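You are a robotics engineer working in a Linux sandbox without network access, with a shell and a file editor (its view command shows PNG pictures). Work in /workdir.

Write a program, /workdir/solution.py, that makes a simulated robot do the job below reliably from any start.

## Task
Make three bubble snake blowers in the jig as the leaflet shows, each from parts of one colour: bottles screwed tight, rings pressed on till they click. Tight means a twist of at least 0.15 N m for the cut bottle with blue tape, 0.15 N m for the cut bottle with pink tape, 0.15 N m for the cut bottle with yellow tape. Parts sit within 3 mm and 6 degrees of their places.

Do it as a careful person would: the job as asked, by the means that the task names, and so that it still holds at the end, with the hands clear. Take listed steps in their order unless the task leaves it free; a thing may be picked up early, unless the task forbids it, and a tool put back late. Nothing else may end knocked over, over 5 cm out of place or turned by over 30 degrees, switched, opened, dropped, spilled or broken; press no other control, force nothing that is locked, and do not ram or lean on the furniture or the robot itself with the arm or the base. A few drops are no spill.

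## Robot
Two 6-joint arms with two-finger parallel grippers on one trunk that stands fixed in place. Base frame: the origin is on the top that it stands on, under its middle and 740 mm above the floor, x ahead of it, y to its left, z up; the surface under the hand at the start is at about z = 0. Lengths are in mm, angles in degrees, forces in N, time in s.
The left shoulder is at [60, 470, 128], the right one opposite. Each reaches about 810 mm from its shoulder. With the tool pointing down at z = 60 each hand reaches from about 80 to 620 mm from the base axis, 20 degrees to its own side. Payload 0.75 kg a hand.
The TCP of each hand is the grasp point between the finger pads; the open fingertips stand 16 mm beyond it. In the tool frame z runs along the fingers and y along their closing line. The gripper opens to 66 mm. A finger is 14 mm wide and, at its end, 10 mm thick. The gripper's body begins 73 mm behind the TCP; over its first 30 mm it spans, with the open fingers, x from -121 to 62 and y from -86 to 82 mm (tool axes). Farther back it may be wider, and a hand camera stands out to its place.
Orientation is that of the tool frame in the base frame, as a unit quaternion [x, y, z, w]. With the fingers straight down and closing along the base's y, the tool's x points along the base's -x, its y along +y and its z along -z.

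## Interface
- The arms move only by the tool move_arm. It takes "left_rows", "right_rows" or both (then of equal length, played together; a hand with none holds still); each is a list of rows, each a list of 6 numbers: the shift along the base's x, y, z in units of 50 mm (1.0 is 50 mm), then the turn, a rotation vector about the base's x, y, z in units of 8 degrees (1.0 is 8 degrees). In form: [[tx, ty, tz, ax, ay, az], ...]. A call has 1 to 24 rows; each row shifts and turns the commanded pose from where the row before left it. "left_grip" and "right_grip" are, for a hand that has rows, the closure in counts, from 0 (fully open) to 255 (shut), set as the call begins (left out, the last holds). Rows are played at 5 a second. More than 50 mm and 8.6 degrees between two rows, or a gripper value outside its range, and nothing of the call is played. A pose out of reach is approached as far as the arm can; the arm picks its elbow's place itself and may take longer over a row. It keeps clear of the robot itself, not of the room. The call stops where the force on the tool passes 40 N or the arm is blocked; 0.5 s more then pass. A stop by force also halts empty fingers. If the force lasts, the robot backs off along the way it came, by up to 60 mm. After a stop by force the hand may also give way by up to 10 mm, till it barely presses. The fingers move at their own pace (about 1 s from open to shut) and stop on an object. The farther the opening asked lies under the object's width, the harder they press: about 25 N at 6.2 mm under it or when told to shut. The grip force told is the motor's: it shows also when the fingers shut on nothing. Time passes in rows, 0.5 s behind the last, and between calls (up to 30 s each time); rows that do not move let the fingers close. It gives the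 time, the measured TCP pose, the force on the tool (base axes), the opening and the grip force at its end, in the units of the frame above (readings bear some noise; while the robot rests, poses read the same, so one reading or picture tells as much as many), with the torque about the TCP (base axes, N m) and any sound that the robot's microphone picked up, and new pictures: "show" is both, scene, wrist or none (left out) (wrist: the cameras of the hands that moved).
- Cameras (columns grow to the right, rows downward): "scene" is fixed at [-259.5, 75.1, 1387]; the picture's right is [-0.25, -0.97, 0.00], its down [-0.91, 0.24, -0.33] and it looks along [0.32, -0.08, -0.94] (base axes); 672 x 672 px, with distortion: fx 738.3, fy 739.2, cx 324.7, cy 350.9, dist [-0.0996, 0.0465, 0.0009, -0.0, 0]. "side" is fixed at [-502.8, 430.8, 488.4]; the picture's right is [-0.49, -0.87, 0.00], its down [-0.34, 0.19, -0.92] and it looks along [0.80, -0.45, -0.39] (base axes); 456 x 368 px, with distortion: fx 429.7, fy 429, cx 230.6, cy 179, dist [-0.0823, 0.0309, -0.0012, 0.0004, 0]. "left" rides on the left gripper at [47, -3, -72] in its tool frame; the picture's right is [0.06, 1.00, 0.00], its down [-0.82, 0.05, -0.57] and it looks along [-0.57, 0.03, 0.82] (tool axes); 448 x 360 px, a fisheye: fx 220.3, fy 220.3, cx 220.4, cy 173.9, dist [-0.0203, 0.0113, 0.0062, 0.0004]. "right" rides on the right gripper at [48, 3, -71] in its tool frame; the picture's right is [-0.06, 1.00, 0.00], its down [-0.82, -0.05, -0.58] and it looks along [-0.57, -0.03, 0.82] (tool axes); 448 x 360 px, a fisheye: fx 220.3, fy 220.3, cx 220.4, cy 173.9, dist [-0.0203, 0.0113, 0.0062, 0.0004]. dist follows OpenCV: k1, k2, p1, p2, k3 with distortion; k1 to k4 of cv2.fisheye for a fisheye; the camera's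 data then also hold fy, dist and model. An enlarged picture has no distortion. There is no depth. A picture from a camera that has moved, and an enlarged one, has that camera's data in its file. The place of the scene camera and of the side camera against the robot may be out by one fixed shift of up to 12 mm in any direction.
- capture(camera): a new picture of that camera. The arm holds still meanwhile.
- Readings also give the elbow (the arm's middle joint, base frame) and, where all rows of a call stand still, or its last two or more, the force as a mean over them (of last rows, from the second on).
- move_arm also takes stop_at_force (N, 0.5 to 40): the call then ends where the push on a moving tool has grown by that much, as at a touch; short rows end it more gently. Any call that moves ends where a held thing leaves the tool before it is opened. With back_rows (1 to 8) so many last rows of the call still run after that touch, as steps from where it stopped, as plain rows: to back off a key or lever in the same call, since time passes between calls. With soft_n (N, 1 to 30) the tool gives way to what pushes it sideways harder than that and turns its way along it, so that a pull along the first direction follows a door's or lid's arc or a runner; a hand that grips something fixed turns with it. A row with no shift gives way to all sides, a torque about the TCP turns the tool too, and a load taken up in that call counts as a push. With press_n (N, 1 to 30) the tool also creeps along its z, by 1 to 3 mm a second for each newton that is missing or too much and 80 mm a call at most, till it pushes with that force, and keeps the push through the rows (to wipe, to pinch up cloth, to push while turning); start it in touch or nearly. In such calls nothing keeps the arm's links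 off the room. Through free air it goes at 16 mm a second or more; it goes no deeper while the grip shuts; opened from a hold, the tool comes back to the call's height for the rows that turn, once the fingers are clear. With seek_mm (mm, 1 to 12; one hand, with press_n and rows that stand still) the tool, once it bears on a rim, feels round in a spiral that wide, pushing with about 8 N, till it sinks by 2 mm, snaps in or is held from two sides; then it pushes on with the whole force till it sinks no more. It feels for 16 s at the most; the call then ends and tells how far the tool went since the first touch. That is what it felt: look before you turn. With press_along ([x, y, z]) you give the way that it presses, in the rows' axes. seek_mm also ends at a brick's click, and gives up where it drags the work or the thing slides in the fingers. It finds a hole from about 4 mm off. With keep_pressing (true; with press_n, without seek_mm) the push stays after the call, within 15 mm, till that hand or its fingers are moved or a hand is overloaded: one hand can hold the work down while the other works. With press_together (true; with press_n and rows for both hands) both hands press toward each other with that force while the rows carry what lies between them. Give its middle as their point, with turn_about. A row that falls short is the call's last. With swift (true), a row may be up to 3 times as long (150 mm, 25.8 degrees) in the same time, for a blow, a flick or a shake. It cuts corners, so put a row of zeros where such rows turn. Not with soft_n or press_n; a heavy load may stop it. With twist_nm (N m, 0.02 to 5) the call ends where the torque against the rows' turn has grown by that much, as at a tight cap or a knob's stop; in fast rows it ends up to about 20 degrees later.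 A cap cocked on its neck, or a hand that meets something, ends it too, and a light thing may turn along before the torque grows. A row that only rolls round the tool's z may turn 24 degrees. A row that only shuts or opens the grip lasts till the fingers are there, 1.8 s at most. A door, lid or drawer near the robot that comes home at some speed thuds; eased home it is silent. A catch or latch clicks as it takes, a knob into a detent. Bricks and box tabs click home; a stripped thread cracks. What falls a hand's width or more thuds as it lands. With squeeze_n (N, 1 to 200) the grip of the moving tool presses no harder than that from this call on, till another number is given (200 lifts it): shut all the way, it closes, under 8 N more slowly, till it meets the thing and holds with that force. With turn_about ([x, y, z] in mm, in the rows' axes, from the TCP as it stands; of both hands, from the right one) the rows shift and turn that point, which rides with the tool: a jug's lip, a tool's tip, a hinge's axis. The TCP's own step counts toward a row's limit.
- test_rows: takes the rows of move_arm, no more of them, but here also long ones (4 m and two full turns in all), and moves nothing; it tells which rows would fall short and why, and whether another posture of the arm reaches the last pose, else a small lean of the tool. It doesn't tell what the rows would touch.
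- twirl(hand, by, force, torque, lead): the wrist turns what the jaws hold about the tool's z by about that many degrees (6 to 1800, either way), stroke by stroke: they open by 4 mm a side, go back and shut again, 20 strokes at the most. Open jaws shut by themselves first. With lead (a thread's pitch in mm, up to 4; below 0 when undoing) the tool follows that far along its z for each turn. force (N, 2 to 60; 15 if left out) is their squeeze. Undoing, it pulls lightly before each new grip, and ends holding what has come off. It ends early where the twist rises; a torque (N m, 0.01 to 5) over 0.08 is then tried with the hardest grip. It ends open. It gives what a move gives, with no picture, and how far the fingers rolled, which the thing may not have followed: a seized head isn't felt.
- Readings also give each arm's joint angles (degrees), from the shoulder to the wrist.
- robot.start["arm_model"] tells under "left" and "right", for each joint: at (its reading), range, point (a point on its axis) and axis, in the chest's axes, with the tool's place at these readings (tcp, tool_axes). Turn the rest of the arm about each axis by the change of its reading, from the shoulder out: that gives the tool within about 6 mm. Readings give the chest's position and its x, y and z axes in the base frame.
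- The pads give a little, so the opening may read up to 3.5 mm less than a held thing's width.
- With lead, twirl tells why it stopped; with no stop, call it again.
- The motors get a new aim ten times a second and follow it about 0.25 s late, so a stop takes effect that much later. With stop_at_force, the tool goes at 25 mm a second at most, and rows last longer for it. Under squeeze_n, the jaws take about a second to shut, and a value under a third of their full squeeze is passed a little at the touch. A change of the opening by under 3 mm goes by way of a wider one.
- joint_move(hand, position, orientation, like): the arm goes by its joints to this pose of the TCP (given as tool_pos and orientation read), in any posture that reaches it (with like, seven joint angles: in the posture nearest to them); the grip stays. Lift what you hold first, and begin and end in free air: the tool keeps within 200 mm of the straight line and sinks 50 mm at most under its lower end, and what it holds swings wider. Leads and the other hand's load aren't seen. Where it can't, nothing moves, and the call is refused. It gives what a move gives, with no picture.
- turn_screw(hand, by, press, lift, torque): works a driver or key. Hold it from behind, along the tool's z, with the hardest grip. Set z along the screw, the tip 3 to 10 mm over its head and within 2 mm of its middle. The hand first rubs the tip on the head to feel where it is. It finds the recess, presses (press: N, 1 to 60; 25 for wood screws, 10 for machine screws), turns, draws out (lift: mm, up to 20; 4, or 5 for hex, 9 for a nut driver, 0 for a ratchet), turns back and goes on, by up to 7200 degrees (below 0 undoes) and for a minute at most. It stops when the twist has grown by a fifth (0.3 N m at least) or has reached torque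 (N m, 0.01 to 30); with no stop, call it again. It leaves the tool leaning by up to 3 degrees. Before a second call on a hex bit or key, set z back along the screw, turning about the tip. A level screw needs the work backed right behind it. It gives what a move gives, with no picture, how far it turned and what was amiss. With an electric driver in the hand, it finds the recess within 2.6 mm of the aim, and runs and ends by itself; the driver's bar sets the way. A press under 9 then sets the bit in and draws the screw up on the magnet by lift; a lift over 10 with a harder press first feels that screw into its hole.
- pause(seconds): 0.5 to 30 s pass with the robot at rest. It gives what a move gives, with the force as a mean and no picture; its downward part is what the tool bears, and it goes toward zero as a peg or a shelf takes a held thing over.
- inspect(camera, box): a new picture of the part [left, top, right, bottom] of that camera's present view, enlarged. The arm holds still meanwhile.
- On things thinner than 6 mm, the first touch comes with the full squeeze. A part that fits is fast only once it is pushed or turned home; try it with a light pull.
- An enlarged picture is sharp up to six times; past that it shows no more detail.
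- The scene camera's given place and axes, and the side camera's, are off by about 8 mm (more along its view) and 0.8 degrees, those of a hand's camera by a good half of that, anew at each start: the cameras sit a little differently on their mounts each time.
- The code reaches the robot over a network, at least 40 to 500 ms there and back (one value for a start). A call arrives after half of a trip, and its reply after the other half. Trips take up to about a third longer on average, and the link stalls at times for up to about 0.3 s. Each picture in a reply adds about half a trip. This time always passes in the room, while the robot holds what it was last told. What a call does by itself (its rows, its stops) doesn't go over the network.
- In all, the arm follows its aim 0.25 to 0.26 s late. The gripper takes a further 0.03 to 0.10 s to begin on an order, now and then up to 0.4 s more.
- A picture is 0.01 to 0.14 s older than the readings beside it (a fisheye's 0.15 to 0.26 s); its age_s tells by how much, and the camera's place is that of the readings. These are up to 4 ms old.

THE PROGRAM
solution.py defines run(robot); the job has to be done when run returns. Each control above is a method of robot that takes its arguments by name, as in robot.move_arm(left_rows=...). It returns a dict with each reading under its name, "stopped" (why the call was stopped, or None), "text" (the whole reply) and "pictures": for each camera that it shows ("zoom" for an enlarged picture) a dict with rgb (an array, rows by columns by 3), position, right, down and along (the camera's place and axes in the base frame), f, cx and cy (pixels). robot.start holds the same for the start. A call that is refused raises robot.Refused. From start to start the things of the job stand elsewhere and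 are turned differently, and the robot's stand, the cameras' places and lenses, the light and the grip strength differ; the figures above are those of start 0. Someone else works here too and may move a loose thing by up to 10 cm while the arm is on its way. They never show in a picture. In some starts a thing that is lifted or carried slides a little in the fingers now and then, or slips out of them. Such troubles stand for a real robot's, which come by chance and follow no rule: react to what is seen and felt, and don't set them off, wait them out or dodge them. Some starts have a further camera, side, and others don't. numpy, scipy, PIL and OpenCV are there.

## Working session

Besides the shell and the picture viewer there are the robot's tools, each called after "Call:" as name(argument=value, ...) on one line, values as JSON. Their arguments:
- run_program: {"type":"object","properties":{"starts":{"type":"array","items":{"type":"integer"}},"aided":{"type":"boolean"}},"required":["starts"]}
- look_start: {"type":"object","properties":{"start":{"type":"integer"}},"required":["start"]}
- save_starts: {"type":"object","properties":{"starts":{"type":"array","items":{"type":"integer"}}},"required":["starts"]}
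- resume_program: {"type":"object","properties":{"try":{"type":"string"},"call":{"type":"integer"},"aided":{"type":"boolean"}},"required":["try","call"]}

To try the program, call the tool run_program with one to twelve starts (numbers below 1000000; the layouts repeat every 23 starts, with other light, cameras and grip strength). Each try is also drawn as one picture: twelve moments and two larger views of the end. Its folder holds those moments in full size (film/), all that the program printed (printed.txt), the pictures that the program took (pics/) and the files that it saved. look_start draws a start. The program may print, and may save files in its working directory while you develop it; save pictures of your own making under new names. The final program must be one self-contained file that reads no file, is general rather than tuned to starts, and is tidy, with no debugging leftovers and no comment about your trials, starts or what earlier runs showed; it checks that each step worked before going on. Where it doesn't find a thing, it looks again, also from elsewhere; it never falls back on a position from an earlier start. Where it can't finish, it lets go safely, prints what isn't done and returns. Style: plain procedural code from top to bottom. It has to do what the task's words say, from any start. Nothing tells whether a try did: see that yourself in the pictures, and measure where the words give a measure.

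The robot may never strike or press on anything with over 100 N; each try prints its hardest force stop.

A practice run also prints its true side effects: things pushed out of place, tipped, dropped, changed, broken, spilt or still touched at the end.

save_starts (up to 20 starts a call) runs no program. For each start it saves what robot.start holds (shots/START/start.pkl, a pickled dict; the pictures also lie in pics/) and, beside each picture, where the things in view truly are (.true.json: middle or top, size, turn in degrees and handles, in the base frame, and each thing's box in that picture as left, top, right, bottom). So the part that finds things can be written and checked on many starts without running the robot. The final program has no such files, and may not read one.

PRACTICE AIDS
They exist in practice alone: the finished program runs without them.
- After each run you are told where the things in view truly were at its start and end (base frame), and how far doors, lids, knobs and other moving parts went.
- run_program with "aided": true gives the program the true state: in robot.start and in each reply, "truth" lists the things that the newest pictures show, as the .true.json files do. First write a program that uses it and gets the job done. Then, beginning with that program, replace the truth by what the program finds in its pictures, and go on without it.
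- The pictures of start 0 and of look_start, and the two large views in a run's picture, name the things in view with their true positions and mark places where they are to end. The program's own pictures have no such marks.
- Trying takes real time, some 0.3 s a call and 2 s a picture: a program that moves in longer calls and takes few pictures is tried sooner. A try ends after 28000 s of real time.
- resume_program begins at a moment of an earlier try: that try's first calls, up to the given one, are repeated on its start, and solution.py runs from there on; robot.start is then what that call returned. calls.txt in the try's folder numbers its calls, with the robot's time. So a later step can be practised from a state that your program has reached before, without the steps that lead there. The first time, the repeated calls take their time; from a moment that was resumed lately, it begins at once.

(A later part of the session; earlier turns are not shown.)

```bash
cd /workdir && cat src/d_map.py src/e_find.py src/e_furniture.py
```

```text
# ---------------------------------------------------------------- finding parts and calibrating

# outlines as (z, radius)
PROFILES = {'mouthpiece': [(0, 11.2), (6, 8.6), (19, 8.6), (20, 21), (29.7, 21), (30, 17.7), (43.8, 17.7)],
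            'valve': [(0, 13), (1.5, 13), (2, 7.5), (25, 7.5)],
            'bottle': [(0, 13), (16, 14.5), (24, 14.5), (36, 20.5), (50, 24), (116, 24)],
            'hood': [(0, 27.5), (22, 26.2)],
            'ring': [(0, 29.5), (13.8, 29.5)]}
PARTS = [(kind, 'orange' if kind == 'valve' else colour) for kind in PROFILES for colour in SOCKETS]
SHAPES = {part: shape_of(*part) for part in PARTS}
UPRIGHT = {kind: [np.eye(3)] for kind in PROFILES}
TIPPED = {kind: [rot([0, 0, yaw]) @ rot([0, tilt, 0]) for tilt in tilts for yaw in range(0, 360, step)]
          for kind, tilts, step in (('mouthpiece', [95], 30), ('valve', [103], 30), ('bottle', [48, 70, 92], 20),
                                    ('hood', [20], 60), ('ring', [20], 60))}


def height_of(kind):
    return PROFILES[kind][-1][0]


def centre_of(thing):
    """The middle of a thing's coloured portion."""
    coloured = [solid for solid in SHAPES[thing['part']] if solid['colour'] != 'collar']
    return apply(thing['T'], middle_of(coloured)[0])


def lowest(kind, T):
    z, radius = np.array(PROFILES[kind]).T
    return (T[2, 3] + z * T[2, 2] - radius * norm(T[:2, 2])).min()


def patches(view, colour):
    """Middle pixel and size of each patch of a colour that may be a part on the table."""
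    mask = ((likeness(view, colour) > COLOURS[colour][2]) & (view['blind'] < .3)).astype(np.uint8)
    _, _, stats, middles = cv2.connectedComponentsWithStats(cv2.morphologyEx(mask, cv2.MORPH_CLOSE, np.ones((3, 3))))
    for stat, pixel in zip(stats[1:], middles[1:]):
        p = at_height(view, pixel, 20)
        scale = scale_at(view, p)
        if -120 < p[0] < 720 and abs(p[1]) < 760 and scale > .38 and stat[4] > max(16, 80 * scale ** 2):
            yield pixel, stat[2:4].max()


def guesses(view, pixel, size, parts, attitudes):
    """The few parts and poses on the table whose silhouettes suit a patch best."""
    found = []
    for part, R in ((part, R) for part in parts for R in attitudes[part[0]]):
        resting = pose(R, -UP * lowest(part[0], pose(R)))
        middle = centre_of(dict(part=part, T=resting))
        T = shift(*at_height(view, pixel, middle[2]) - middle) @ resting
        match, offset, _ = overlap(view, SHAPES[part], T, max(size / 2, 26 * scale_at(view, T[:3, 3])))
        found.append(dict(part=part, T=shift(*at_height(view, pixel + offset, middle[2]) - middle) @ resting, match=match))
    found.sort(key=lambda guess: -guess['match'])
    return [guess for guess in found[:4] if guess['match'] > max(.4, found[0]['match'] - .15)]


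def fit_part(views, guess, spread, reach, hidden=None):
    """A guess fitted to the views, along with the poses that it is easily mistaken for."""
    kind, starts = guess['part'][0], [guess['T']]
    if kind == 'mouthpiece':
        starts.append(guess['T'] @ spin(30))
    if kind == 'bottle' and lean(guess['T']) > 60:
        middle = apply(inv(guess['T']), centre_of(guess))
        starts.append(guess['T'] @ pose(rot([0, 180, 0]), 2 * middle))
    T, support = max((fit(views, SHAPES[guess['part']], T, spread, reach, hidden) for T in starts), key=lambda f: f[1])
    return dict(part=guess['part'], T=T, support=support)


def sightings(view):
    """The upright parts that one view shows beyond doubt, with their middles in the camera's frame."""
    seen = []
    for colour in {colour for _, colour in PARTS}:
        parts = sorted({part for part in PARTS if part[1] == colour})
        for pixel, size in patches(view, colour):
            best = guesses(view, pixel, size, parts, UPRIGHT)[:1]
            if best and best[0]['match'] > .6 and best[0]['part'][0] != 'bottle':
                thing = fit_part([view], best[0], [25, 25, 12, 3, 3, 20], 5)
                match, _, sight = overlap(view, SHAPES[thing['part']], thing['T'])
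                if match > .75 and sight > .9:
                    seen.append(dict(thing, view=view, local=apply(inv(view['T']), centre_of(thing))))
    return seen


def true_camera(arm, view):
    return forward(arm['hand'], view['joints'] + arm['offsets']) @ view['on_tool'] @ arm['mount']


def calibrate(arms, views):
    """Find each arm's joint offsets and camera mount from parts that were seen more than once."""
    seen = [sighting for view in views for sighting in sightings(view)]
    local = np.array([sighting['local'] for sighting in seen]).reshape(-1, 3)
    distance = norm(local, axis=1, keepdims=True)
    which = np.array([[view is sighting['view'] for view in views].index(True) for sighting in seen], int)
    heights = np.array([height_of(sighting['part'][0]) / 2 for sighting in seen])
    spread = np.r_[np.tile([1.5, 1.5, 1.5, 3, 3, 4, 6, 6, 6, .6, .6, .6], 2), .02]

    def cameras(x):
        for arm, values in zip(arms.values(), x[:-1].reshape(2, 12)):
            arm.update(offsets=values[:6], mount=pose(rot(values[9:]), values[6:9]))
        return np.array([true_camera(arms[view['hand']], view) for view in views])[which]

    def places(x):
        C = cameras(x)
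        directions = np.einsum('nij,nj->ni', C[:, :3, :3], unit(local))
        return C[:, :3, 3] + directions * distance * (1 + x[-1]), directions

    def residuals(x, together):
        points, directions = places(x)
        flat = points + directions * ((heights - points[:, 2]) / directions[:, 2])[:, None]
        weights = together * (directions[:, 2] / distance[:, 0]) ** 2
        miss = points - weights @ flat / weights.sum(1, keepdims=True)
        deep = (miss * directions).sum(1, keepdims=True)
        tips = [apply(arm['on_tool'] @ arm['mount'], arm['tcp']) / 1.5 for arm in arms.values()]
        return np.r_[(deep / (.02 * distance)).ravel(), ((miss - deep * directions) / (.004 * distance)).ravel(),
                     x / spread, np.ravel(tips)]

    x = np.zeros(len(spread))
    same = np.array([[a['part'] == b['part'] for a in seen] for b in seen]).reshape(len(seen), len(seen))
    for gate in (45, 20, 8):
        points = places(x)[0][:, :2]
        together = same & (norm(points[:, None] - points, axis=-1) < gate)
        x = least_squares(residuals, x, args=(together,), loss='cauchy', f_scale=gate / 5, x_scale=spread).x
    cameras(x)
    for view in views:
        view['T'] = true_camera(arms[view['hand']], view)
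    return [int((together.sum(1) > 1)[[s['view']['hand'] == hand for s in seen]].sum()) for hand in arms]


def find_fingers(arm, views):
    """Find the TCP in the hand camera's frame from the fingers' outlines."""
    arm['on_tool'] = views[0]['on_tool']
    fixed = [dict(view, T=arm['on_tool']) for view in views]
    T, _ = fit(fixed, finger_shape(views[0]['width']), np.eye(4), [5, 5, 5, .3, .3, .3], 10, lambda _, X: X[:, 2] < -17)
    arm['tcp'] = apply(inv(arm['on_tool']), T[:3, 3])


def mask_fingers(arm, view):
    R = (view['on_tool'] @ arm['mount'])[:3, :3].T
    mask_out(view, finger_shape(view['width'], True), view['T'] @ pose(R, arm['tcp']))
    if view.get('model') == 'fisheye':
        height, width = view['blind'].shape
        view['blind'][norm(mesh(np.arange(width), np.arange(height)) - [view['cx'], view['cy']], axis=-1) > 1.02 * view['f']] = 1


def hand_view(arm, reply, picture):
    """A hand camera's picture, placed where the camera truly is."""
    view = view_of(picture)
    q = read_joints(reply, arm['hand'])
    view.update(hand=arm['hand'], joints=q, on_tool=inv(forward(arm['hand'], q)) @ view['T'],
                width=reply[arm['hand'] + '_gripper_width'])
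    view['T'] = true_camera(arm, view)
    return view


def in_sight(views, thing, count=5):
    """The views that show a thing best."""
    middle = centre_of(thing)
    near = [view for view in views if scale_at(view, middle) > .35 and shown(view, project(view, [middle]))[0]]
    return sorted(near, key=lambda view: -scale_at(view, middle))[:count]


def judge(views, guess):
    """A guess fitted to all views that show it, and its merit: how well they bear it out."""
    slack = 3 if lean(guess['T']) < 10 else 12
    near = in_sight(views, guess)
    if not near:
        return dict(guess, merit=0.)
    thing = fit_part(near, guess, [15, 15, 2 * slack, slack, slack, 20], 7)
    results = [overlap(view, SHAPES[thing['part']], thing['T'], 2) for view in in_sight(views, thing, 8)]
    matches = sorted((match for match, _, sight in results if sight > .7), reverse=True)
    best = matches[:max(2, len(matches) - 2)]
    sunk = max(0, abs(lowest(thing['part'][0], thing['T']) - 6) - 12)
    thing['merit'] = sum(best) / (len(best) + .25) + thing['support'] - sunk / 40 - .1 * (lean(thing['T']) > 10)
    thing['matches'] = matches
    return thing


def covers(thing, view, pixel):
    """Whether a pixel lies on a thing's coloured portion."""
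    reach = max(radius for _, radius in PROFILES[thing['part'][0]])
    return norm(np.cross(centre_of(thing) - eye_of(view), rays(view, pixel))) < reach + 3


def find_parts(views, wanted, known):
    """Look for the wanted parts in the views, among the patches that the known things don't explain."""
    found, options, wanted = [], [], list(wanted)
    for attitudes, enough in ((UPRIGHT, 1.2), (TIPPED, .8)):
        spots = [(view, colour, *patch) for view in views for colour in {colour for _, colour in wanted}
                 for patch in patches(view, colour)]
        for view, colour, pixel, size in sorted(spots, key=lambda spot: -spot[3]):
            sure = known + found + [option for option in options if option['merit'] > 1.2]
            if not any(thing['part'][1] == colour and covers(thing, view, pixel) for thing in sure):
                parts = sorted({part for part in wanted if part[1] == colour})
                options += [judge(views, guess) for guess in guesses(view, pixel, size, parts, attitudes)]
        for option in sorted(options, key=lambda option: -option['merit']):
            apart = all(norm(centre_of(option) - centre_of(thing)) > 22 for thing in known + found)
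            if option['merit'] > enough and option['part'] in wanted and apart:
                wanted.remove(option['part'])
                found.append(option)
    return found


def averaged(views, feature, points):
    """The mean of a picture feature at points in space, over the views that show them."""
    total, count = 0., 1e-3
    for view in views:
        pixels = project(view, points)
        weight = shown(view, pixels) * np.clip(650 - norm(points - eye_of(view), axis=-1), 0, 200) / 200
        total, count = total + weight * sample(feature(view), pixels), count + weight
    return total / np.maximum(count, .5)


def find_boards(views):
    """The jig and the peg board, each as pose and support, from a top view of the wood on the table."""
    ground = mesh(np.arange(-150, 850, 4), np.arange(-850, 850, 4))
    window = mesh(np.arange(-180, 181, 4), np.arange(-180, 181, 4))
    wood = averaged(views, lambda view: np.clip(likeness(view, 'wood') / .1 - .7, 0, 1),
                    np.concatenate([ground, np.full_like(ground[..., :1], 13)], -1)).astype(np.float32) - .3

    def outside(shape, T, points):
        return (np.abs((points - T[:2, 3]) @ T[:2, :2]) - shape[0]['high'][2, :2]).max(-1)

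    def best_place(shape, wood):
        best = (-np.inf,)
        for yaw in range(0, 180, 3):
            out = outside(shape, spin(yaw), window)
            score = cv2.matchTemplate(wood, np.where(out < 0, 1, -1 * (out < 12)).astype(np.float32), cv2.TM_CCORR)
            row, column = np.unravel_index(score.argmax(), score.shape)
            best = max(best, (score[row, column], yaw, *ground[row + 45, column + 45]))
        guess = shift(*best[2:]) @ spin(best[1])
        near = [view for view in views if scale_at(view, guess[:3, 3]) > .5] or views
        T, support = fit(near, shape, guess, [8, 8, .3, .1, .1, 3], 8)
        return (T, support), np.where(outside(shape, T, ground) < 8, np.float32(0), wood)

    first, rest = best_place(JIG, wood)
    second, other_rest = best_place(JIG, rest)
    if second[1] > first[1]:
        first, rest = second, np.where(other_rest == rest, wood, np.float32(0))
    return first, best_place(PEG_BOARD, rest)[0]


def find_leaflet(views):
    """The pose of the leaflet's stand: its sheet is printed on, and lighter than what surrounds it."""
    foot, top = LEAFLET[0]['low'][0] * [1, 0, 1], LEAFLET[0]['high'][0] * [1, 0, 1]

    def on_sheet(across, up):
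        points = mesh(across, up).reshape(-1, 2)
        return foot + points[:, 1:] * unit(top - foot) + points[:, :1] * [0, 1, 0]

    def border(out):
        return np.vstack([on_sheet([-210 - out, 210 + out], np.linspace(20, 277, 8)),
                          on_sheet(np.linspace(-190, 190, 8), [-out, 297 + out])])

    def grey(view):
        return np.log(blurred(view, .6).mean(-1) + 20)

    def busy(view):
        return cv2.blur(np.clip(standing_out(-grey(view), 7) * 6 - .3, 0, 1), (9, 9))

    def placed(points, places):
        return np.array([apply(shift(x, y) @ spin(yaw), points) for x, y, yaw in places])

    places = mesh(np.arange(440, 620, 20), np.arange(-460, 460, 15), [-12, 0, 12]).reshape(-1, 3)
    score = averaged(views, busy, placed(on_sheet(np.linspace(-190, 190, 9), np.linspace(30, 270, 5)), places)).mean(1)
    places = places[score.argmax()] * [1, 1, 0] + mesh(np.arange(-60, 61, 5), np.arange(-40, 41, 5), np.arange(-15, 16, 2)).reshape(-1, 3)
    inside, outside = placed(border(-4), places), placed(border(4), places)
    score = 0.
    for view in views:
        a, b = project(view, inside), project(view, outside)
        score += (np.clip(sample(grey(view), a) - sample(grey(view), b), -.1, .25) * (shown(view, a) & shown(view, b))).sum(1)
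    x, y, yaw = places[score.argmax()]
    return fit(views, LEAFLET, shift(x, y) @ spin(yaw), [4, 4, .3, .1, .1, 1.5], 5)[0]
```

```bash
cd /workdir && cat src/f_motion.py src/g_plan.py src/h_survey.py
```

```text
# ---------------------------------------------------------------- keeping clear of things

LIMITS = np.array([[-165, -95, 20, -160, 8, -160], [165, 62, 150, 160, 121, 160]])
LEVERS = np.array([8, 8, 7, 2.5, 3.5, 2])  # about how far the hand moves for a degree of each joint
# boxes round the hand as x, |y| and z ranges in the tool frame; the y of a finger counts from its inner face
FINGER_BOXES = np.array([[-4, 10, 0, 10, 0, 16], [-10, 17, 0, 15, -20, 0], [-19, 25, 0, 22, -42, -20], [-28, 31, 0, 28, -73, -42]])
BODY_BOXES = np.array([[-28, 28, 0, 86, -103, -73], [20, 63, 0, 16, -103, -70], [-121, -28, 0, 25, -142, -93],
                       [-36, 36, 0, 42, -230, -100]])


def skin(profile, step, margin=0.):
    """Points (x, y, z, margin) on the surface of a round body with an outline of (z, radius)."""
    outline = np.array([(profile[0][0], 0), *profile, (profile[-1][0], 0)], float)
    rings = [p for a, b in zip(outline, outline[1:]) for p in np.linspace(a, b, int(norm(b - a) / step) + 1, endpoint=False)]
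    points = np.vstack([circle(radius, z, int(2 * np.pi * radius / step) + 1) for z, radius in rings])
    return np.c_[points, np.full(len(points), margin)]


def slab(low, high, step, margin=0.):
    """Points (x, y, z, margin) on the top and the sides of the solid between two oblongs."""
    faces = [high] + [[low[i], low[i - 1], high[i - 1], high[i]] for i in range(4)]
    points = []
    for a, b, c, d in faces:
        across = int(norm(b - a) / step) + 2
        points.append(np.linspace(np.linspace(a, b, across), np.linspace(d, c, across), int(norm(d - a) / step) + 2).reshape(-1, 3))
    return np.c_[np.vstack(points), np.full(len(np.vstack(points)), margin)]


def moved(T, points):
    return np.c_[apply(T, points[:, :3]), points[:, 3]]


SKINS = {kind: skin(profile, 8) for kind, profile in PROFILES.items()}
ROBOT_SKIN = np.vstack([skin([(0, 52), (60, 48), (62, 34), (95, 34)], 14, 5),
                        moved(pose(rot([0, -14, 0]), [0, 0, 80]), skin([(0, 20), (500, 20)], 20, 14))] +
                       [moved(shift(60, y), skin([(0, 105), (14, 105), (15, 68), (80, 68), (81, 55), (165, 55)], 18, 8))
                        for y in (-SHOULDER[1], SHOULDER[1])])


def furniture_skin(job):
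    sockets = [moved(shift(x), skin([(12, 28), (41.2, 28)], 8)) for x in SOCKETS.values()]
    pegs = [moved(shift(*peg['axis']), skin([(14, 8), (34, 8)], 8)) for peg in PEG_BOARD[1:]]
    return np.vstack([ROBOT_SKIN, moved(job['leaflet'], slab(LEAFLET[0]['low'], LEAFLET[0]['high'], 18, 7)),
                      moved(job['jig'], np.vstack([slab(JIG[0]['low'], JIG[0]['high'], 10, 1)] + sockets)),
                      moved(job['peg board'], np.vstack([slab(PEG_BOARD[0]['low'], PEG_BOARD[0]['high'], 10, 1)] + pegs))])


def obstacles(job, *leave_out):
    return np.vstack([job['furniture']] + [moved(thing['T'], SKINS[thing['part'][0]]) for thing in job['things']
                                           if not any(thing is other for other in leave_out)])


def hand_room(tool, width, points):
    """The distance from the hand, open to width, to the nearest of the points or to the table."""
    boxes = np.vstack([FINGER_BOXES + np.array([0, 0, 1, 1, 0, 0]) * width / 2, BODY_BOXES])
    centres, halves = (boxes[:, 1::2] + boxes[:, ::2]) / 2, (boxes[:, 1::2] - boxes[:, ::2]) / 2
    up = tool[2, :3] * [1, -np.sign(tool[2, 1]), 1]
    table = (tool[2, 3] + centres @ up - halves @ np.abs(up)).min() + 5
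    P = (points[:, :3] - tool[:3, 3]) @ tool[:3, :3]
    P[:, 1] = np.abs(P[:, 1])
    near = (P[:, 1] < 120) & (np.abs(P[:, 0] + 30) < 125) & (np.abs(P[:, 2] + 105) < 155)
    gaps = np.maximum(np.abs(P[near, None] - centres) - halves, 0)
    return min(table, (np.sqrt((gaps * gaps).sum(-1).min(1)) - points[near, 3]).min(initial=30))


def body_room(T, length, radius, points):
    """The distance from a cylinder along T's z to the nearest of the points."""
    P = (points[:, :3] - T[:3, 3]) @ T[:3, :3]
    side = np.maximum(np.hypot(P[:, 0], P[:, 1]) - radius, 0)
    return (np.hypot(side, np.maximum(np.abs(P[:, 2] - length / 2) - length / 2, 0)) - points[:, 3]).min(initial=1e3)


def part_room(kind, T, points):
    return body_room(T, height_of(kind), max(radius for _, radius in PROFILES[kind]), points)


def arm_room(hand, q, width, points):
    """The least room round the hand and the forearm, the arm's own upper arm included."""
    upper, fore, tool = links(hand, q)
    own = np.c_[apply(upper, np.linspace(UP * 40, UP * 220, 7)), np.full(7, 32)]
    return min(hand_room(tool, width, np.vstack([points, own])), body_room(fore, FOREARM, 32, points[points[:, 2] > 60]))


def joints_for(arm, T):
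    """The true joint angles that put the TCP at T, or None where the arm can't take them."""
    q = inverse(arm['hand'], T @ shift(*-tcp_offset(arm)))
    return q if q is not None and (q > LIMITS[0]).all() and (q < LIMITS[1]).all() else None


def tcp_offset(arm):
    return apply(arm['on_tool'] @ arm['mount'], arm['tcp']) if 'tcp' in arm else np.zeros(3)


def tool_of(arm):
    """Where the tool truly is."""
    return forward(arm['hand'], arm['q']) @ shift(*tcp_offset(arm))


def home_of(hand):
    return inverse(hand, pointing([270, 480 * SIDE[hand], 250]))


def between(a, b, step):
    return np.linspace(a, b, int(norm((b - a) * LEVERS) / step) + 2)[1:]


def route(job, arm, goal):
    """Joint angles that lead to the goal with room for the arm and for what it holds."""
    hand, held = arm['hand'], arm['held']
    other = next(other for other in job['arms'].values() if other is not arm)
    _, fore, tool = links(other['hand'], other['q'])
    points = np.vstack([obstacles(job, held), np.c_[apply(fore, np.linspace(0 * UP, FOREARM * UP, 6)), np.full(6, 50)],
                        np.c_[apply(tool, [[0, 0, -20], [-20, 0, -110]]), [70, 115]]])

    def room(q):
        gap = arm_room(hand, q, arm['width'], points)
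        if held:
            T = forward(hand, q) @ arm['grip']
            gap = min(gap, part_room(held['part'][0], T, points), lowest(held['part'][0], T))
        return gap

    ends = [(q, room(q)) for q in (arm['q'], goal)]

    def clear(q):
        return room(q) > min(22, *(gap - 2 + .12 * norm((q - end) * LEVERS) for end, gap in ends))

    nodes = [arm['q'], goal, home_of(hand)]
    for (q, _), rise, share in itertools.product(ends, (35, 90, 170), (0, .12, .3)):
        T = forward(hand, q)
        inward = (SHOULDER * [1, SIDE[hand], 1] - T[:3, 3]) * [share, share, 0]
        nodes.append(joints_for(arm, shift(*inward + UP * rise) @ T))
    nodes += [joints_for(arm, pointing([x, y * SIDE[hand], 300], heading * SIDE[hand], 15))
              for x, y, heading in itertools.product((180, 330), (120, 300), (-130, -50, 30))]
    nodes = np.array(nodes[:2] + [q for q in nodes[2:] if q is not None and clear(q)])
    cost = norm((nodes[:, None] - nodes) * LEVERS, axis=-1) + 30
    checked = {}
    while True:
        length, before = dijkstra(cost, indices=1, return_predecessors=True)
        if np.isinf(length[0]):
            raise RuntimeError('no free way for the %s arm' % hand)
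        hops, node = [], 0
        while node != 1:
            hops.append((node, before[node]))
            node = before[node]
        for a, b in hops:
            if (a, b) not in checked:
                checked[a, b] = all(clear(q) for q in between(nodes[a], nodes[b], 20))
            if not checked[a, b]:
                cost[a, b] = cost[b, a] = np.inf
                break
        else:
            return [q for a, b in hops for q in between(nodes[a], nodes[b], 30 if held else 42)]


# ---------------------------------------------------------------- moving

STILL = [0.] * 6


def play_at(q):
    """How far each joint's aim runs ahead of the joint when it moves; the shoulder's grows with its load."""
    return np.array([.12, np.clip(.47 + .013 * q[1], .3, .95), .45, .05, .08, .1])


def take_reading(job, reply):
    for hand, arm in job['arms'].items():
        arm.update(reply=reply, q=read_joints(reply, hand) + arm['offsets'], width=reply[hand + '_gripper_width'])
        if arm['held']:
            arm['held']['T'] = tool_of(arm) @ arm['grip']


def rows_for(arm, path):
    """Rows that lead the joints along a path, taking up each joint's play where it turns round."""
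    rows, q = [], arm['q']
    for target in path:
        play = play_at(q)
        lead = np.where(np.abs(target - q) > .08, np.sign(target - q) * play, np.clip(arm['lead'], -play, play))
        A, B = (forward(arm['hand'], aim - arm['offsets']) for aim in (q + arm['lead'], target + lead))
        row = np.r_[(B[:3, 3] - A[:3, 3]) / 50, rotvec(B[:3, :3] @ A[:3, :3].T) / 8]
        count = int(max(norm(row[:3]), norm(row[3:])) / .98) + 1
        rows += [(row / count).tolist()] * count
        q, arm['lead'] = target, lead
    return rows


def drive(job, paths, show=False, touching=False, **options):
    """Play a path of joint angles for each hand named; gives the last reply.

    In free air, a miss is made up for in later moves. In touch it is not, so the push stays bounded."""
    arms = [job['arms'][hand] for hand in paths]
    rows = {arm['hand'] + '_rows': rows_for(arm, paths[arm['hand']]) for arm in arms}
    count = max(1, max(map(len, rows.values())) + 2 * show)
    for first in range(0, count, 24):
        last = min(first + 24, count)
        reply = job['robot'].move_arm(**{key: (value + [STILL] * count)[first:last] for key, value in rows.items()},
                                      show='wrist' if show and last == count else 'none', **options)
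        if reply['stopped']:
            break
    goals = [(paths[arm['hand']] or [arm['q']])[-1] for arm in arms]
    take_reading(job, reply)
    for arm, goal in zip(arms, goals):
        limit = 0 if reply['stopped'] else np.inf if touching else play_at(goal)
        arm['lead'] = np.clip(arm['lead'] + goal - arm['q'], -limit, limit)
    return reply


def line_to(arm, goal, step):
    """Joint angles along the straight line from the tool's pose to the goal."""
    start = tool_of(arm)
    way = np.r_[goal[:3, 3] - start[:3, 3], rotvec(goal[:3, :3] @ start[:3, :3].T)]
    count = int(max(norm(way[:3]), 2 * norm(way[3:])) / step) + 1
    path = [inverse(arm['hand'], nudge(start, way * k / count, start[:3, 3]) @ shift(*-tcp_offset(arm)))
            for k in range(1, count + 1)]
    if any(q is None for q in path):
        raise RuntimeError('out of reach of the %s arm' % arm['hand'])
    return path


def glide(job, arm, goal, step=10., **options):
    return drive(job, {arm['hand']: line_to(arm, goal, step)}, **options)


def settle(job, arm, goal, point=(0, 0, 0), within=.8):
    """Come down in ever shorter steps till a point that rides with the tool is where the goal puts it.

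    The hand never turns back up, which keeps the joints' play taken up."""
    for _ in range(8):
        miss = apply(tool_of(arm), point) - apply(goal, point)
        twist = norm(rotvec(goal[:3, :3] @ tool_of(arm)[:3, :3].T))
        if max(norm(miss[:2]), twist / 1.2, miss[2] / 1.3) < within:
            return True
        glide(job, arm, shift(z=min(miss[2], .25 * miss[2])) @ goal, 7)
    return False


def travel(job, arm, goal, **options):
    """Go by a free way to the tool pose or the joint angles goal."""
    q = goal if np.ndim(goal) == 1 else joints_for(arm, goal)
    if q is None:
        raise RuntimeError('out of reach of the %s arm' % arm['hand'])
    reply = drive(job, {arm['hand']: route(job, arm, q)}, **options)
    if reply['stopped']:
        raise RuntimeError('the %s arm was stopped: %s' % (arm['hand'], reply['stopped']))
    return reply


def set_fingers(job, arm, width, squeeze=200, **options):
    counts = int(np.clip(round(255 * (1 - width / 66)), 0, 255))
    return drive(job, {arm['hand']: []}, touching=True, squeeze_n=squeeze, **{arm['hand'] + '_grip': counts}, **options)


def look(job, arm, reply=None):
    """The hand camera's view: from a reply that holds its picture, or else a new one."""
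    if not (reply and arm['hand'] in (reply.get('pictures') or ())):
        reply = job['robot'].capture(camera=arm['hand'])
    view = hand_view(arm, arm['reply'], reply['pictures'][arm['hand']])
    if 'tcp' in arm:
        arm['on_tool'] = view['on_tool']
        mask_fingers(arm, view)
    return view


# ---------------------------------------------------------------- choosing hands, grasps and resting places

WIDTHS = {'mouthpiece': 35.4, 'valve': 15., 'bottle': 48., 'hood': 54., 'ring': 59.}
GRIP_HEIGHTS = {'mouthpiece': [40.5], 'valve': [22], 'bottle': [96, 68], 'hood': [11], 'ring': [7.5]}
RISES = {'mouthpiece': 48, 'valve': 40, 'bottle': 42, 'hood': 36, 'ring': 36}  # straight way down to a part or a place
HEADINGS = np.arange(0, 360, 20)
TILTS = [0, 15, -15, 30, -30, 45, -45, 60, -60, 75]


def opening_for(kind):
    return min(66., WIDTHS[kind] + 18)


def grasp_of(kind, height, tilt, heading):
    """A tool pose in a part's frame. An upright hand holds a bottle on its own axis, so as to twirl it."""
    return pointing(UP * height, heading, tilt) @ shift(0 if kind == 'bottle' else -2.5, 0, -11)


def strain(arm, kind, tool, points):
    """How awkward it is to come straight down to a tool pose with open fingers; infinite where it can't be done."""
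    if tool[2, 2] > -.2 or abs(tool[2, 1]) > .45:
        return np.inf
    path = [joints_for(arm, shift(z=rise) @ tool) for rise in np.linspace(0, RISES[kind], 4)]
    if any(q is None for q in path):
        return np.inf
    room = 12.
    for q in path:
        room = min(room, arm_room(arm['hand'], q, opening_for(kind), points))
        if room < 1:
            return np.inf
    _, _, elbow, roll, pitch, twist = np.abs(path[0])
    return (12 / room + (max(0, 55 - elbow) / 15) ** 2 + (roll / 70) ** 2 + (twist / 170) ** 2 + max(0, 25 - pitch) / 10
            + ((180 - lean(tool)) / 30) ** 2 + 20 * tool[2, 1] ** 2)


def place_at(T, **more):
    """A pose of a part, with room to remember how awkward its grasps are."""
    return dict(more, T=T, strains={})


def strains_at(place, arm, kind, height, tilt, points):
    key = arm['hand'], height, tilt
    if key not in place['strains']:
        screwed = place.get('socket') and kind == 'bottle'
        barred = screwed and (tilt, height) != (0, GRIP_HEIGHTS[kind][0])
        place['strains'][key] = np.array([np.inf if barred else strain(arm, kind, place['T'] @ grasp_of(kind, height, tilt, heading), points)
                                          for heading in HEADINGS])
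    return place['strains'][key]


def best_move(job, kind, start, goal, points):
    """The best way for one hand to take a part from one place to another."""
    best = dict(cost=np.inf)
    turns = HEADINGS - HEADINGS[:, None]
    for tilt, height, arm in itertools.product(TILTS, GRIP_HEIGHTS[kind], job['arms'].values()):
        if (tilt / 30) ** 2 + 2 > best['cost']:
            break
        picks = strains_at(start, arm, kind, height, tilt, points)
        if np.isinf(picks).all():
            continue
        costs = picks[:, None] + strains_at(goal, arm, kind, height, tilt, points) + (height != GRIP_HEIGHTS[kind][0])
        if kind == 'mouthpiece' and goal.get('socket'):
            costs[turns % 60 != 0] = np.inf
        i, j = np.unravel_index(costs.argmin(), costs.shape)
        if costs[i, j] < best['cost']:
            best = dict(cost=costs[i, j], arm=arm, grasp=grasp_of(kind, height, tilt, HEADINGS[i]),
                        goal=goal['T'] @ spin(turns[i, j]), socket=goal.get('socket'))
    return best


def resting_places(kind, points):
    """Free places on the table, some that suit each hand and some that suit both."""
    spots = mesh(np.arange(120, 481, 15), np.arange(-420, 421, 15)).reshape(-1, 2)
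    tree = cKDTree(points[points[:, 2] < 200, :2])
    room = tree.query(spots)[0] - WIDTHS[kind] / 2
    left, right = (norm(spots - SHOULDER[:2] * [1, s], axis=1) for s in SIDE.values())
    places = []
    for reach, count in ((np.maximum(left, right), 3), (np.abs(left - 350), 2), (np.abs(right - 350), 2)):
        score = np.where(room > 18, reach - 2 * np.minimum(room, 70), np.inf)
        for _ in range(count):
            if np.isfinite(score.min()):
                spot = spots[score.argmin()]
                places.append(place_at(shift(*spot)))
                score[norm(spots - spot, axis=1) < 70] = np.inf
    return places


def pinned(thing, points):
    """Whether something lies on an upright thing."""
    kind = thing['part'][0]
    above = thing['T'] @ shift(z=height_of(kind) + 2)
    return lean(thing['T']) < 10 and body_room(above, RISES[kind], WIDTHS[kind] / 2 - 4, points) < 1


def next_move(job, thing, goal, points):
    """The first move of the best way to bring a thing to the goal: directly, or by way of a resting place.

    Without a goal, the move to the best resting place."""
    kind, start = thing['part'][0], place_at(thing['T'])
    best = dict(cost=np.inf)
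    if pinned(thing, points):
        return best
    if goal and lean(thing['T']) < 10:
        best = best_move(job, kind, start, goal, points)
    if best['cost'] > 9:
        for place in resting_places(kind, points):
            move = best_move(job, kind, start, place, points)
            if goal and move['cost'] < best['cost']:
                move['cost'] += 2 + best_move(job, kind, place, goal, points)['cost']
            best = min(best, move, key=lambda option: option['cost'])
    return best


# ---------------------------------------------------------------- surveying the table

# x, y and heading of the left hand's views; the right hand's mirror them
STATIONS = [(330, 540, 80), (420, 380, -5), (400, 170, -30), (170, 170, 0), (280, 90, -90), (330, 330, -90), (260, 400, -160)]


def new_job(robot):
    arms = {hand: dict(hand=hand, offsets=np.zeros(6), mount=np.eye(4), lead=np.zeros(6), held=None) for hand in SIDE}
    job = dict(robot=robot, arms=arms, things=[])
    take_reading(job, robot.start)
    return job


def tour(job, stations, height):
    """Both hands' views from high over the table. The hands take turns in the middle."""
    views = []
    for pair in list(zip(stations, stations[2:] + stations[:2])) + [None]:
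        paths = {}
        for i, (hand, arm) in enumerate(job['arms'].items()):
            goal = home_of(hand)
            if pair:
                x, y, heading = pair[i]
                goal = inverse(hand, pointing([x, y * SIDE[hand], height], heading * SIDE[hand]))
            paths[hand] = list(between(arm['q'], goal, 45))
        reply = drive(job, paths, show=bool(pair))
        if pair:
            views += [look(job, arm, reply) for arm in job['arms'].values()]
    return views


def survey(job):
    """Calibrate the arms and find the jig, the peg board, the leaflet and the parts."""
    arms = job['arms']
    views = tour(job, STATIONS, 235)
    for hand, arm in arms.items():
        own = [view for view in views if view['hand'] == hand]
        arm['lens'] = dict(own[0], cache={})
        find_fingers(arm, own)
        for view in own:
            mask_fingers(arm, view)
    calibrate(arms, views)
    take_reading(job, arms['left']['reply'])
    (job['jig'], _), (job['peg board'], _) = find_boards(views)
    job['leaflet'] = find_leaflet(views)
    job['furniture'] = furniture_skin(job)
    job['things'] = find_parts(views, PARTS, [])
    return views
```

```bash
cd /workdir && cat src/i_skills.py dev/harness.py dev/x4.py dev/x3.py dev/x2.py sh.sh; ls runs
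```

```text
# ---------------------------------------------------------------- looking closely

def camera_of(arm):
    return forward(arm['hand'], arm['q']) @ arm['on_tool'] @ arm['mount']


def zoom(job, arm, point, radius):
    """The hand camera's enlarged view of what lies within radius of a point."""
    lens = dict(arm['lens'], T=camera_of(arm))
    size = np.array(lens['blind'].shape[::-1])
    half = np.clip(radius * scale_at(lens, point), 35, size.min() / 2 - 1)
    centre = np.clip(project(lens, point), half, size - 1 - half)
    reply = job['robot'].inspect(camera=arm['hand'], box=[int(edge) for edge in np.r_[centre - half, centre + half]])
    view = hand_view(arm, arm['reply'], reply['pictures']['zoom'])
    arm['on_tool'] = view['on_tool']
    mask_fingers(arm, view)
    return view


def leaned(arm, tool, pivot):
    """A tool pose, leaned about the pivot toward the shoulder as far as the arm's reach calls for."""
    axis = unit(np.cross(UP, SHOULDER * [1, SIDE[arm['hand']], 1] - pivot))
    for angle in range(0, 50, 4):
        T = nudge(tool, np.r_[0, 0, 0, angle * axis], pivot)
        q = joints_for(arm, T)
        if q is not None and q[2] > 35:
            return T
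    return tool


def behind(*solids):
    """A test for points that any of the (shape, pose) pairs hides."""
    def hidden(view, X):
        hits = [first_hit(shape, apply(inv(T), eye_of(view)), apply(inv(T), X), -.3)[0] for shape, T in solids]
        return np.min(hits, axis=0, initial=np.inf) < .99
    return hidden


def outline_of(thing):
    """A solid that holds a whole thing."""
    kind = thing['part'][0]
    return [tube(50, 116, 24, ''), tube(0, 50, 14, '', top=24)] if kind == 'bottle' else SHAPES[thing['part']]


def refit(job, arm, thing, spread, reach, hidden=None):
    """Measure a thing's pose again from close by; False if it isn't there."""
    shape, ribbed = SHAPES[thing['part']], thing['part'][0] == 'bottle'
    middle, extent = (UP * 85, 30) if ribbed else middle_of(shape)
    view = zoom(job, arm, apply(thing['T'], middle), 1.1 * extent + reach + 4)
    if arm['held'] and arm['held'] is not thing:
        mask_out(view, outline_of(arm['held']), arm['held']['T'], 3)
    T, support = fit([view], shape + RIBS * ribbed, thing['T'], spread, reach, hidden)
    match = overlap(view, shape, T)[0]
    if match + support < .7:
        return False
    thing['T'] = T
    return True


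def measure_in_hand(job, arm):
    thing, pads = arm['held'], apply(tool_of(arm), [[0, 24, 8], [0, -24, 8]])

    def dented(_, X):
        return norm(X[:, None] - pads, axis=-1).min(1) < 24

    found = refit(job, arm, thing, [2, 2, 2, 1, 1, 3], 5, dented if thing['part'][0] == 'bottle' else None)
    arm['grip'] = inv(tool_of(arm)) @ thing['T']
    return found


# ---------------------------------------------------------------- picking up and putting down

SQUEEZES = {'mouthpiece': 20, 'valve': 12, 'bottle': 8, 'hood': 12, 'ring': 20}


def make_way(job, arm):
    """Send the other arm home."""
    other = next(other for other in job['arms'].values() if other is not arm)
    if norm((other['q'] - home_of(other['hand'])) * LEVERS) > 60:
        travel(job, other, home_of(other['hand']))


def pick(job, thing, move):
    arm, kind = move['arm'], thing['part'][0]
    make_way(job, arm)
    set_fingers(job, arm, opening_for(kind))
    travel(job, arm, shift(z=RISES[kind]) @ thing['T'] @ move['grasp'])
    if lean(thing['T']) < 6:
        thing['T'] = levelled(thing['T'])
    if not refit(job, arm, thing, [5, 5, 2, .3, .3, 5], 7):
        return False
    tool = thing['T'] @ move['grasp']
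    settle(job, arm, shift(z=RISES[kind] - 12) @ tool, within=3)
    settle(job, arm, tool, within=1.3)
    set_fingers(job, arm, 0, SQUEEZES[kind])
    arm.update(held=thing, grip=inv(tool_of(arm)) @ thing['T'])
    glide(job, arm, shift(z=RISES[kind]) @ tool, 8)
    return True


def let_go(job, arm):
    """Ease off, open the fingers and lift the hand."""
    kind = arm['held']['part'][0]
    drive(job, {arm['hand']: [arm['q']]}, touching=True)
    arm['held'], tool = None, tool_of(arm)
    set_fingers(job, arm, min(66, WIDTHS[kind] + 12))
    glide(job, arm, shift(z=RISES[kind]) @ tool, 8)


# ---------------------------------------------------------------- assembling

SEATS = {'mouthpiece': 12.6, 'valve': 30, 'bottle': 31.5, 'hood': 96, 'ring': 11}  # above the origin of what bears it
ENTRIES = {'mouthpiece': 25, 'valve': 19, 'bottle': 29, 'hood': 25, 'ring': 16}  # how far above its seat a part is free


def socket_shape(colour):
    return [solid for solid in JIG[1:] if abs(solid['low'][:, 0].mean() - SOCKETS[colour]) < 1]


def bearer_of(job, kind, colour):
    """The part in the jig that a part of this kind goes onto."""
    below = {'valve': 'mouthpiece', 'bottle': 'mouthpiece', 'hood': 'bottle', 'ring': 'hood'}.get(kind)
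    return next((thing for thing in job['things'] if thing.get('socket') == colour and thing['part'][0] == below), None)


def seat_of(job, kind, colour):
    bearer = bearer_of(job, kind, colour)
    return (bearer['T'] if bearer else job['jig'] @ shift(SOCKETS[colour])) @ shift(z=SEATS[kind])


def alike(T, model):
    """T turned about its z to lie like the model."""
    return T @ spin(bearing(T[:3, :3].T @ model[:3, 0]))


def sight_seat(job, arm, colour, goal):
    """Look past the held part at what it goes onto; gives its seat."""
    held = arm['held']
    kind = held['part'][0]
    bearer = bearer_of(job, kind, colour)
    tool = goal @ inv(arm['grip'])
    aside = unit(tool[:3, 0] * [1, 1, 0]) * {'valve': 20, 'mouthpiece': 30}.get(kind, 42)
    travel(job, arm, leaned(arm, shift(*UP * (ENTRIES[kind] + 30) - aside) @ tool, goal[:3, 3]))
    if bearer:
        others = [(SHAPES[thing['part']], thing['T']) for thing in job['things']
                  if thing.get('socket') == colour and thing['part'][0] == 'valve' and kind == 'bottle']
        bearer['T'] = levelled(bearer['T'])
        refit(job, arm, bearer, [3, 3, 2, .3, .3, 3], 5, behind((socket_shape(colour), job['jig']), *others))
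        return alike(seat_of(job, kind, colour), goal)
    view = zoom(job, arm, goal[:3, 3] + UP * 20, 42)
    mask_out(view, outline_of(held), held['T'], 3)
    jig, _ = fit([view], socket_shape(colour), job['jig'], [3, 3, 2, .2, .2, .4], 5)
    return jig @ inv(job['jig']) @ goal


def bring_over(job, arm, seat):
    """Hold the part just above its seat."""
    kind = arm['held']['part'][0]
    glide(job, arm, shift(z=RISES[kind] - 2) @ seat @ inv(arm['grip']), 12)
    measure_in_hand(job, arm)
    return settle(job, arm, shift(z=ENTRIES[kind]) @ seat @ inv(arm['grip']), arm['grip'][:3, 3])


def lower(job, arm, seat, height):
    """Aim the held part at a height over its seat; gives the height it has got to."""
    glide(job, arm, shift(z=height) @ seat @ inv(arm['grip']), 3, touching=True)
    return arm['held']['T'][2, 3] - seat[2, 3]


import pickle, time, sys
np.set_printoptions(precision=1, suppress=True, linewidth=220)
LOG = None
def log(*a):
    global LOG
    LOG = LOG or open('log.txt', 'w')
    print(*a, file=LOG, flush=True)
def show_T(T): return '%s lean %s yaw %.1f' % (T[:3, 3], np.degrees(T[:2, 2]), bearing(T[:2, 0]))
class Spy:
    def __init__(s, robot, n=0): s.r, s.n, s.start, s.Refused, s.truth, s.pics, s.t = robot, n, robot.start, robot.Refused, {}, 0, 0
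    def __getattr__(s, name):
        f = getattr(s.r, name)
        def call(**kw):
            r = f(**kw); s.n += 1
            who = sys._getframe(1); chain = []
            while who and len(chain) < 4 and who.f_code.co_name != 'run':
                if who.f_code.co_name not in ('drive', 'wrapped'): chain.append(who.f_code.co_name)
                who = who.f_back
            hands = [h for h in SIDE if h + '_rows' in kw or kw.get('hand') == h]
            args = {k: (len(v) if k.endswith('_rows') and isinstance(v, list) else np.round(v, 2).tolist() if k == 'press_along' else v) for k, v in kw.items() if v != 'none' and k != 'hand'}
            out = ''.join(' | %s F%s Tq%s w%.1f g%.0f' % (np.array(r[h + '_tool_pos']), np.array(r[h + '_contact_force']), r[h + '_ft_torque'], r[h + '_gripper_width'], r[h + '_grip_force']) for h in hands)
            known = ('left', 'right', 'chest', 't:', 'pictures', 'truth', 'taken')
            more = {k: v for k, v in r.items() if not k.startswith(('left', 'right', 'chest')) and k not in ('t', 'pictures', 'truth', 'text', 'taken', 'stopped') and 'times; it' not in k}
            s.t = r.get('t', s.t); s.pics += len(r.get('pictures') or ())
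            log('#%d %.0fs' % (s.n, s.t), '<'.join(chain[:3]), name if name != 'move_arm' else '', ' '.join('%s=%s' % x for x in args.items()), out, 'STOP ' + r['stopped'] if r.get('stopped') else '', more or '')
            if name not in ('move_arm', 'inspect', 'capture', 'pause'): log('    TEXT', ' / '.join(l for l in r['text'].split('\n') if not l.startswith(known))[:600])
            for t in r.get('truth') or (): s.truth[t['name'], tuple(t['centre'][:2]) if 0 else 0] = t; s.last_truth = r['truth']
            return r
        return call
def checkpoint(job, name):
    robot = job['robot']; job['robot'] = None
    pickle.dump((job, robot.n), open('ck_%s.pkl' % name, 'wb')); job['robot'] = robot
    log('CHECKPOINT', name, 'call', robot.n)
def restore(robot, path):
    job, n = pickle.load(open(path, 'rb')); job['robot'] = Spy(robot, n)
    return job
def watch(name, describe):
    f = globals()[name]
    def wrapped(*a, **k):
        r = f(*a, **k); text = describe(r, *a, **k)
        if text: log('   ', text)
        return r
    globals()[name] = wrapped
def d_fit(r, views, shape, prior, spread, reach, hidden=None):
    if len(views) == 1 and views[0].get('model') != 'fisheye':
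        im = views[0]['rgb'][..., ::-1].copy(); T = r[0]
        P = apply(T, visible_edges(shape, apply(inv(T), eye_of(views[0])), 1.2)[0])
        if hidden: P = P[~hidden(views[0], P)]
        px = project(views[0], P)
        for p, ok in zip(px, shown(views[0], px)): cv2.circle(im, (int(p[0] * 16), int(p[1] * 16)), 10, (0, 255, 0) if ok else (0, 0, 255), -1, cv2.LINE_AA, 4)
        d_fit.n = getattr(d_fit, 'n', 0) + 1; cv2.imwrite('fit%03d.jpg' % d_fit.n, im)
        pickle.dump((dict(views[0], cache={}, blind=views[0]['blind'].astype(np.float16)), shape, prior, spread, reach, T), open('fit%03d.pkl' % d_fit.n, 'wb'))
        return 'fit%03d %s sup %.2f match %.2f moved %s %s -> %s' % (d_fit.n, shape[0]['colour'], r[1], overlap(views[0], shape, T)[0] if shape[0]['colour'].split()[-1] in COLOURS else 0, T[:3, 3] - prior[:3, 3], rotvec(T[:3, :3] @ prior[:3, :3].T), show_T(T))
watch('fit', d_fit)
watch('settle', lambda r, job, arm, goal, point=(0, 0, 0), within=0: 'settle %s miss %s %s' % (r, apply(tool_of(arm), point) - apply(goal, point), rotvec(tool_of(arm)[:3, :3] @ goal[:3, :3].T)))
watch('next_move', lambda r, job, thing, *a: 'move %s at %s cost %.1f' % (thing['part'], show_T(thing['T']), r['cost']) + (' %s tilt %.0f socket %s -> %s' % (r['arm']['hand'], 180 - lean(thing['T'] @ r['grasp']), r['socket'], show_T(r['goal'])) if 'arm' in r else ''))
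def tr(job,*words):
    r=job['robot'].capture(camera='scene'); log('TRUTH',[(t['name'],t['centre'],t['yaw'],t['tilt'],t['foot_top_z']) for t in r.get('truth',()) if any(w in t['name'] for w in words)])
watch('lower', lambda r, job, arm, seat, h: 'lower to %.1f got %.1f off %s' % (h, r, arm['held']['T'][:2, 3] - seat[:2, 3]))
def get(job, kind, colour):
    thing = min((t for t in job['things'] if t['part'] == (kind, 'orange' if kind == 'valve' else colour) and not t.get('socket')), key=lambda t: -t['T'][1, 3])
    stack = [t for t in job['things'] if t.get('socket') == colour]
    move = next_move(job, thing, place_at(seat_of(job, kind, colour), socket=colour), obstacles(job, thing, *stack)); arm = move['arm']
    log('pick', pick(job, thing, move))
    seat = sight_seat(job, arm, colour, move['goal']); log('seat', show_T(seat))
    bring_over(job, arm, seat); log('grip err', show_T(inv(move['grasp']) @ inv(arm['grip'])))
    job['now'] = arm, thing, seat
    return arm, thing, seat
def tz(job,*words):
    r=job['robot'].r.capture(camera='scene'); job['robot'].n+=1
    return [(t['centre'],t['yaw'],t['tilt']) for t in r['truth'] if any(w in t['name'] for w in words)]
def roll(job,arm,angle,step,**o):
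    h=arm['hand']; n=int(np.ceil(abs(angle)/step)); axis=read_pose(arm['reply'],h)[:3,2]
    r=job['robot'].move_arm(**{h+'_rows':[[0,0,0]+(axis*angle/n/8).tolist()]*n},**o); take_reading(job,r); arm['lead']=np.zeros(6)
    log('   roll %.0f tq %s at %s'%(arm['q'][5],r[h+'_ft_torque'],r[h+'_tool_pos']),r['stopped'] or '',tz(job,'blue tape','blue mouth')); return r
def run(robot):
    job=restore(robot,'/workdir/runs/017_start0/ck_b1.pkl'); arm,thing,seat=job['now']; h=arm['hand']; s=-SIDE[h]
    for stroke in range(4):
        while arm['q'][5]*s<140:
            r=roll(job,arm,min(150-arm['q'][5]*s,75),7.5,press_n=5,press_along=[0,0,-1])
            if abs(r[h+'_ft_torque'][2])>.12: checkpoint(job,'near'); break
        else:
            arm['held']=None; set_fingers(job,arm,62)
            roll(job,arm,-300,20)
            set_fingers(job,arm,0,10)
            continue
        break
    for k in range(8): roll(job,arm,5,2.5,press_n=5,press_along=[0,0,-1])
def run(robot):
    job=new_job(Spy(robot)); survey(job); checkpoint(job,'survey')
    for colour in SOCKETS:
        thing=next(t for t in job['things'] if t['part']==('mouthpiece',colour))
        move=next_move(job,thing,place_at(job['jig']@shift(SOCKETS[colour],0,12.6)@spin(0),socket=colour),obstacles(job,thing))
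        if not move.get('socket'): continue
        arm=move['arm']
        log('pick',pick(job,thing,move),show_T(inv(move['grasp'])@inv(arm['grip'])))
        checkpoint(job,'held_'+colour)
        travel(job,arm,shift(z=48)@move['goal']@inv(arm['grip']))
        measure_in_hand(job,arm)
        look(job,arm)
        view=zoom(job,arm,move['goal'][:3,3]+UP*25,45)
        S=[s for s in JIG[1:] if abs(s['low'][:,0].mean()-SOCKETS[colour])<1]
        J,sup=fit([view],S,job['jig'],[3,3,2,.3,.3,.5],5,behind((SHAPES[thing['part']],thing['T'])))
        checkpoint(job,'over_'+colour)
        break
import pickle
def run(robot):
    job=new_job(robot); log=[]
    def step(d,still=0):
        rows={}
        for h,arm in job['arms'].items():
            aim=arm['aim']+d; A,B=forward(h,arm['aim']),forward(h,aim); arm['aim']=aim
            rows[h+'_rows']=[np.r_[(B[:3, 3] - A[:3, 3]) / 50, rotvec(B[:3, :3] @ A[:3, :3].T) / 8].tolist()]+[STILL]*still
        r=robot.move_arm(**rows); take_reading(job,r)
        log.append([np.r_[a['aim'],a['q'],np.delete(r[h+'_joint angles'],2),r[h+'_contact_force']] for h,a in job['arms'].items()])
    goals={'left':inverse('left',pointing([300,50,170],-40)),'right':inverse('right',pointing([330,-330,200],40))}
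    drive(job,{h:list(between(a['q'],goals[h],40)) for h,a in job['arms'].items()})
    for sg in (1,-1,1):
        for k in range(3): step(np.zeros(6))
        for k in range(14): step(sg*np.array([.08,.15,-.15,.1,.1,.1]))
    for sg in (-1,1,-1,1):
        step(sg*np.array([.8,1.5,-1.5,1,1,1])); step(np.zeros(6)); step(np.zeros(6),10)
    pickle.dump(np.array(log),open('log.pkl','wb'))
#!/bin/bash
# compact view of a run's log: sh.sh RUN [all]
if [ -z "$2" ]; then grep -v "^#" runs/$1/log.txt | cut -c1-230; grep "STOP\|sound" runs/$1/log.txt | cut -c1-260; else grep -v "inspect" runs/$1/log.txt | cut -c1-260; fi
002_start0
004_start0
005_start0
006_start0
007_start0
008_start0
008_start12
008_start8
009_start1
009_start11
009_start13
009_start15
009_start19
009_start20
009_start21
009_start3
009_start4
009_start6
009_start7
009_start9
010_start0
010_start15
011_start0
011_start8
012_start0
013_start0
014_start0
015_start0
016_start0
017_start0
018_start0
019_start0
020_start0
```

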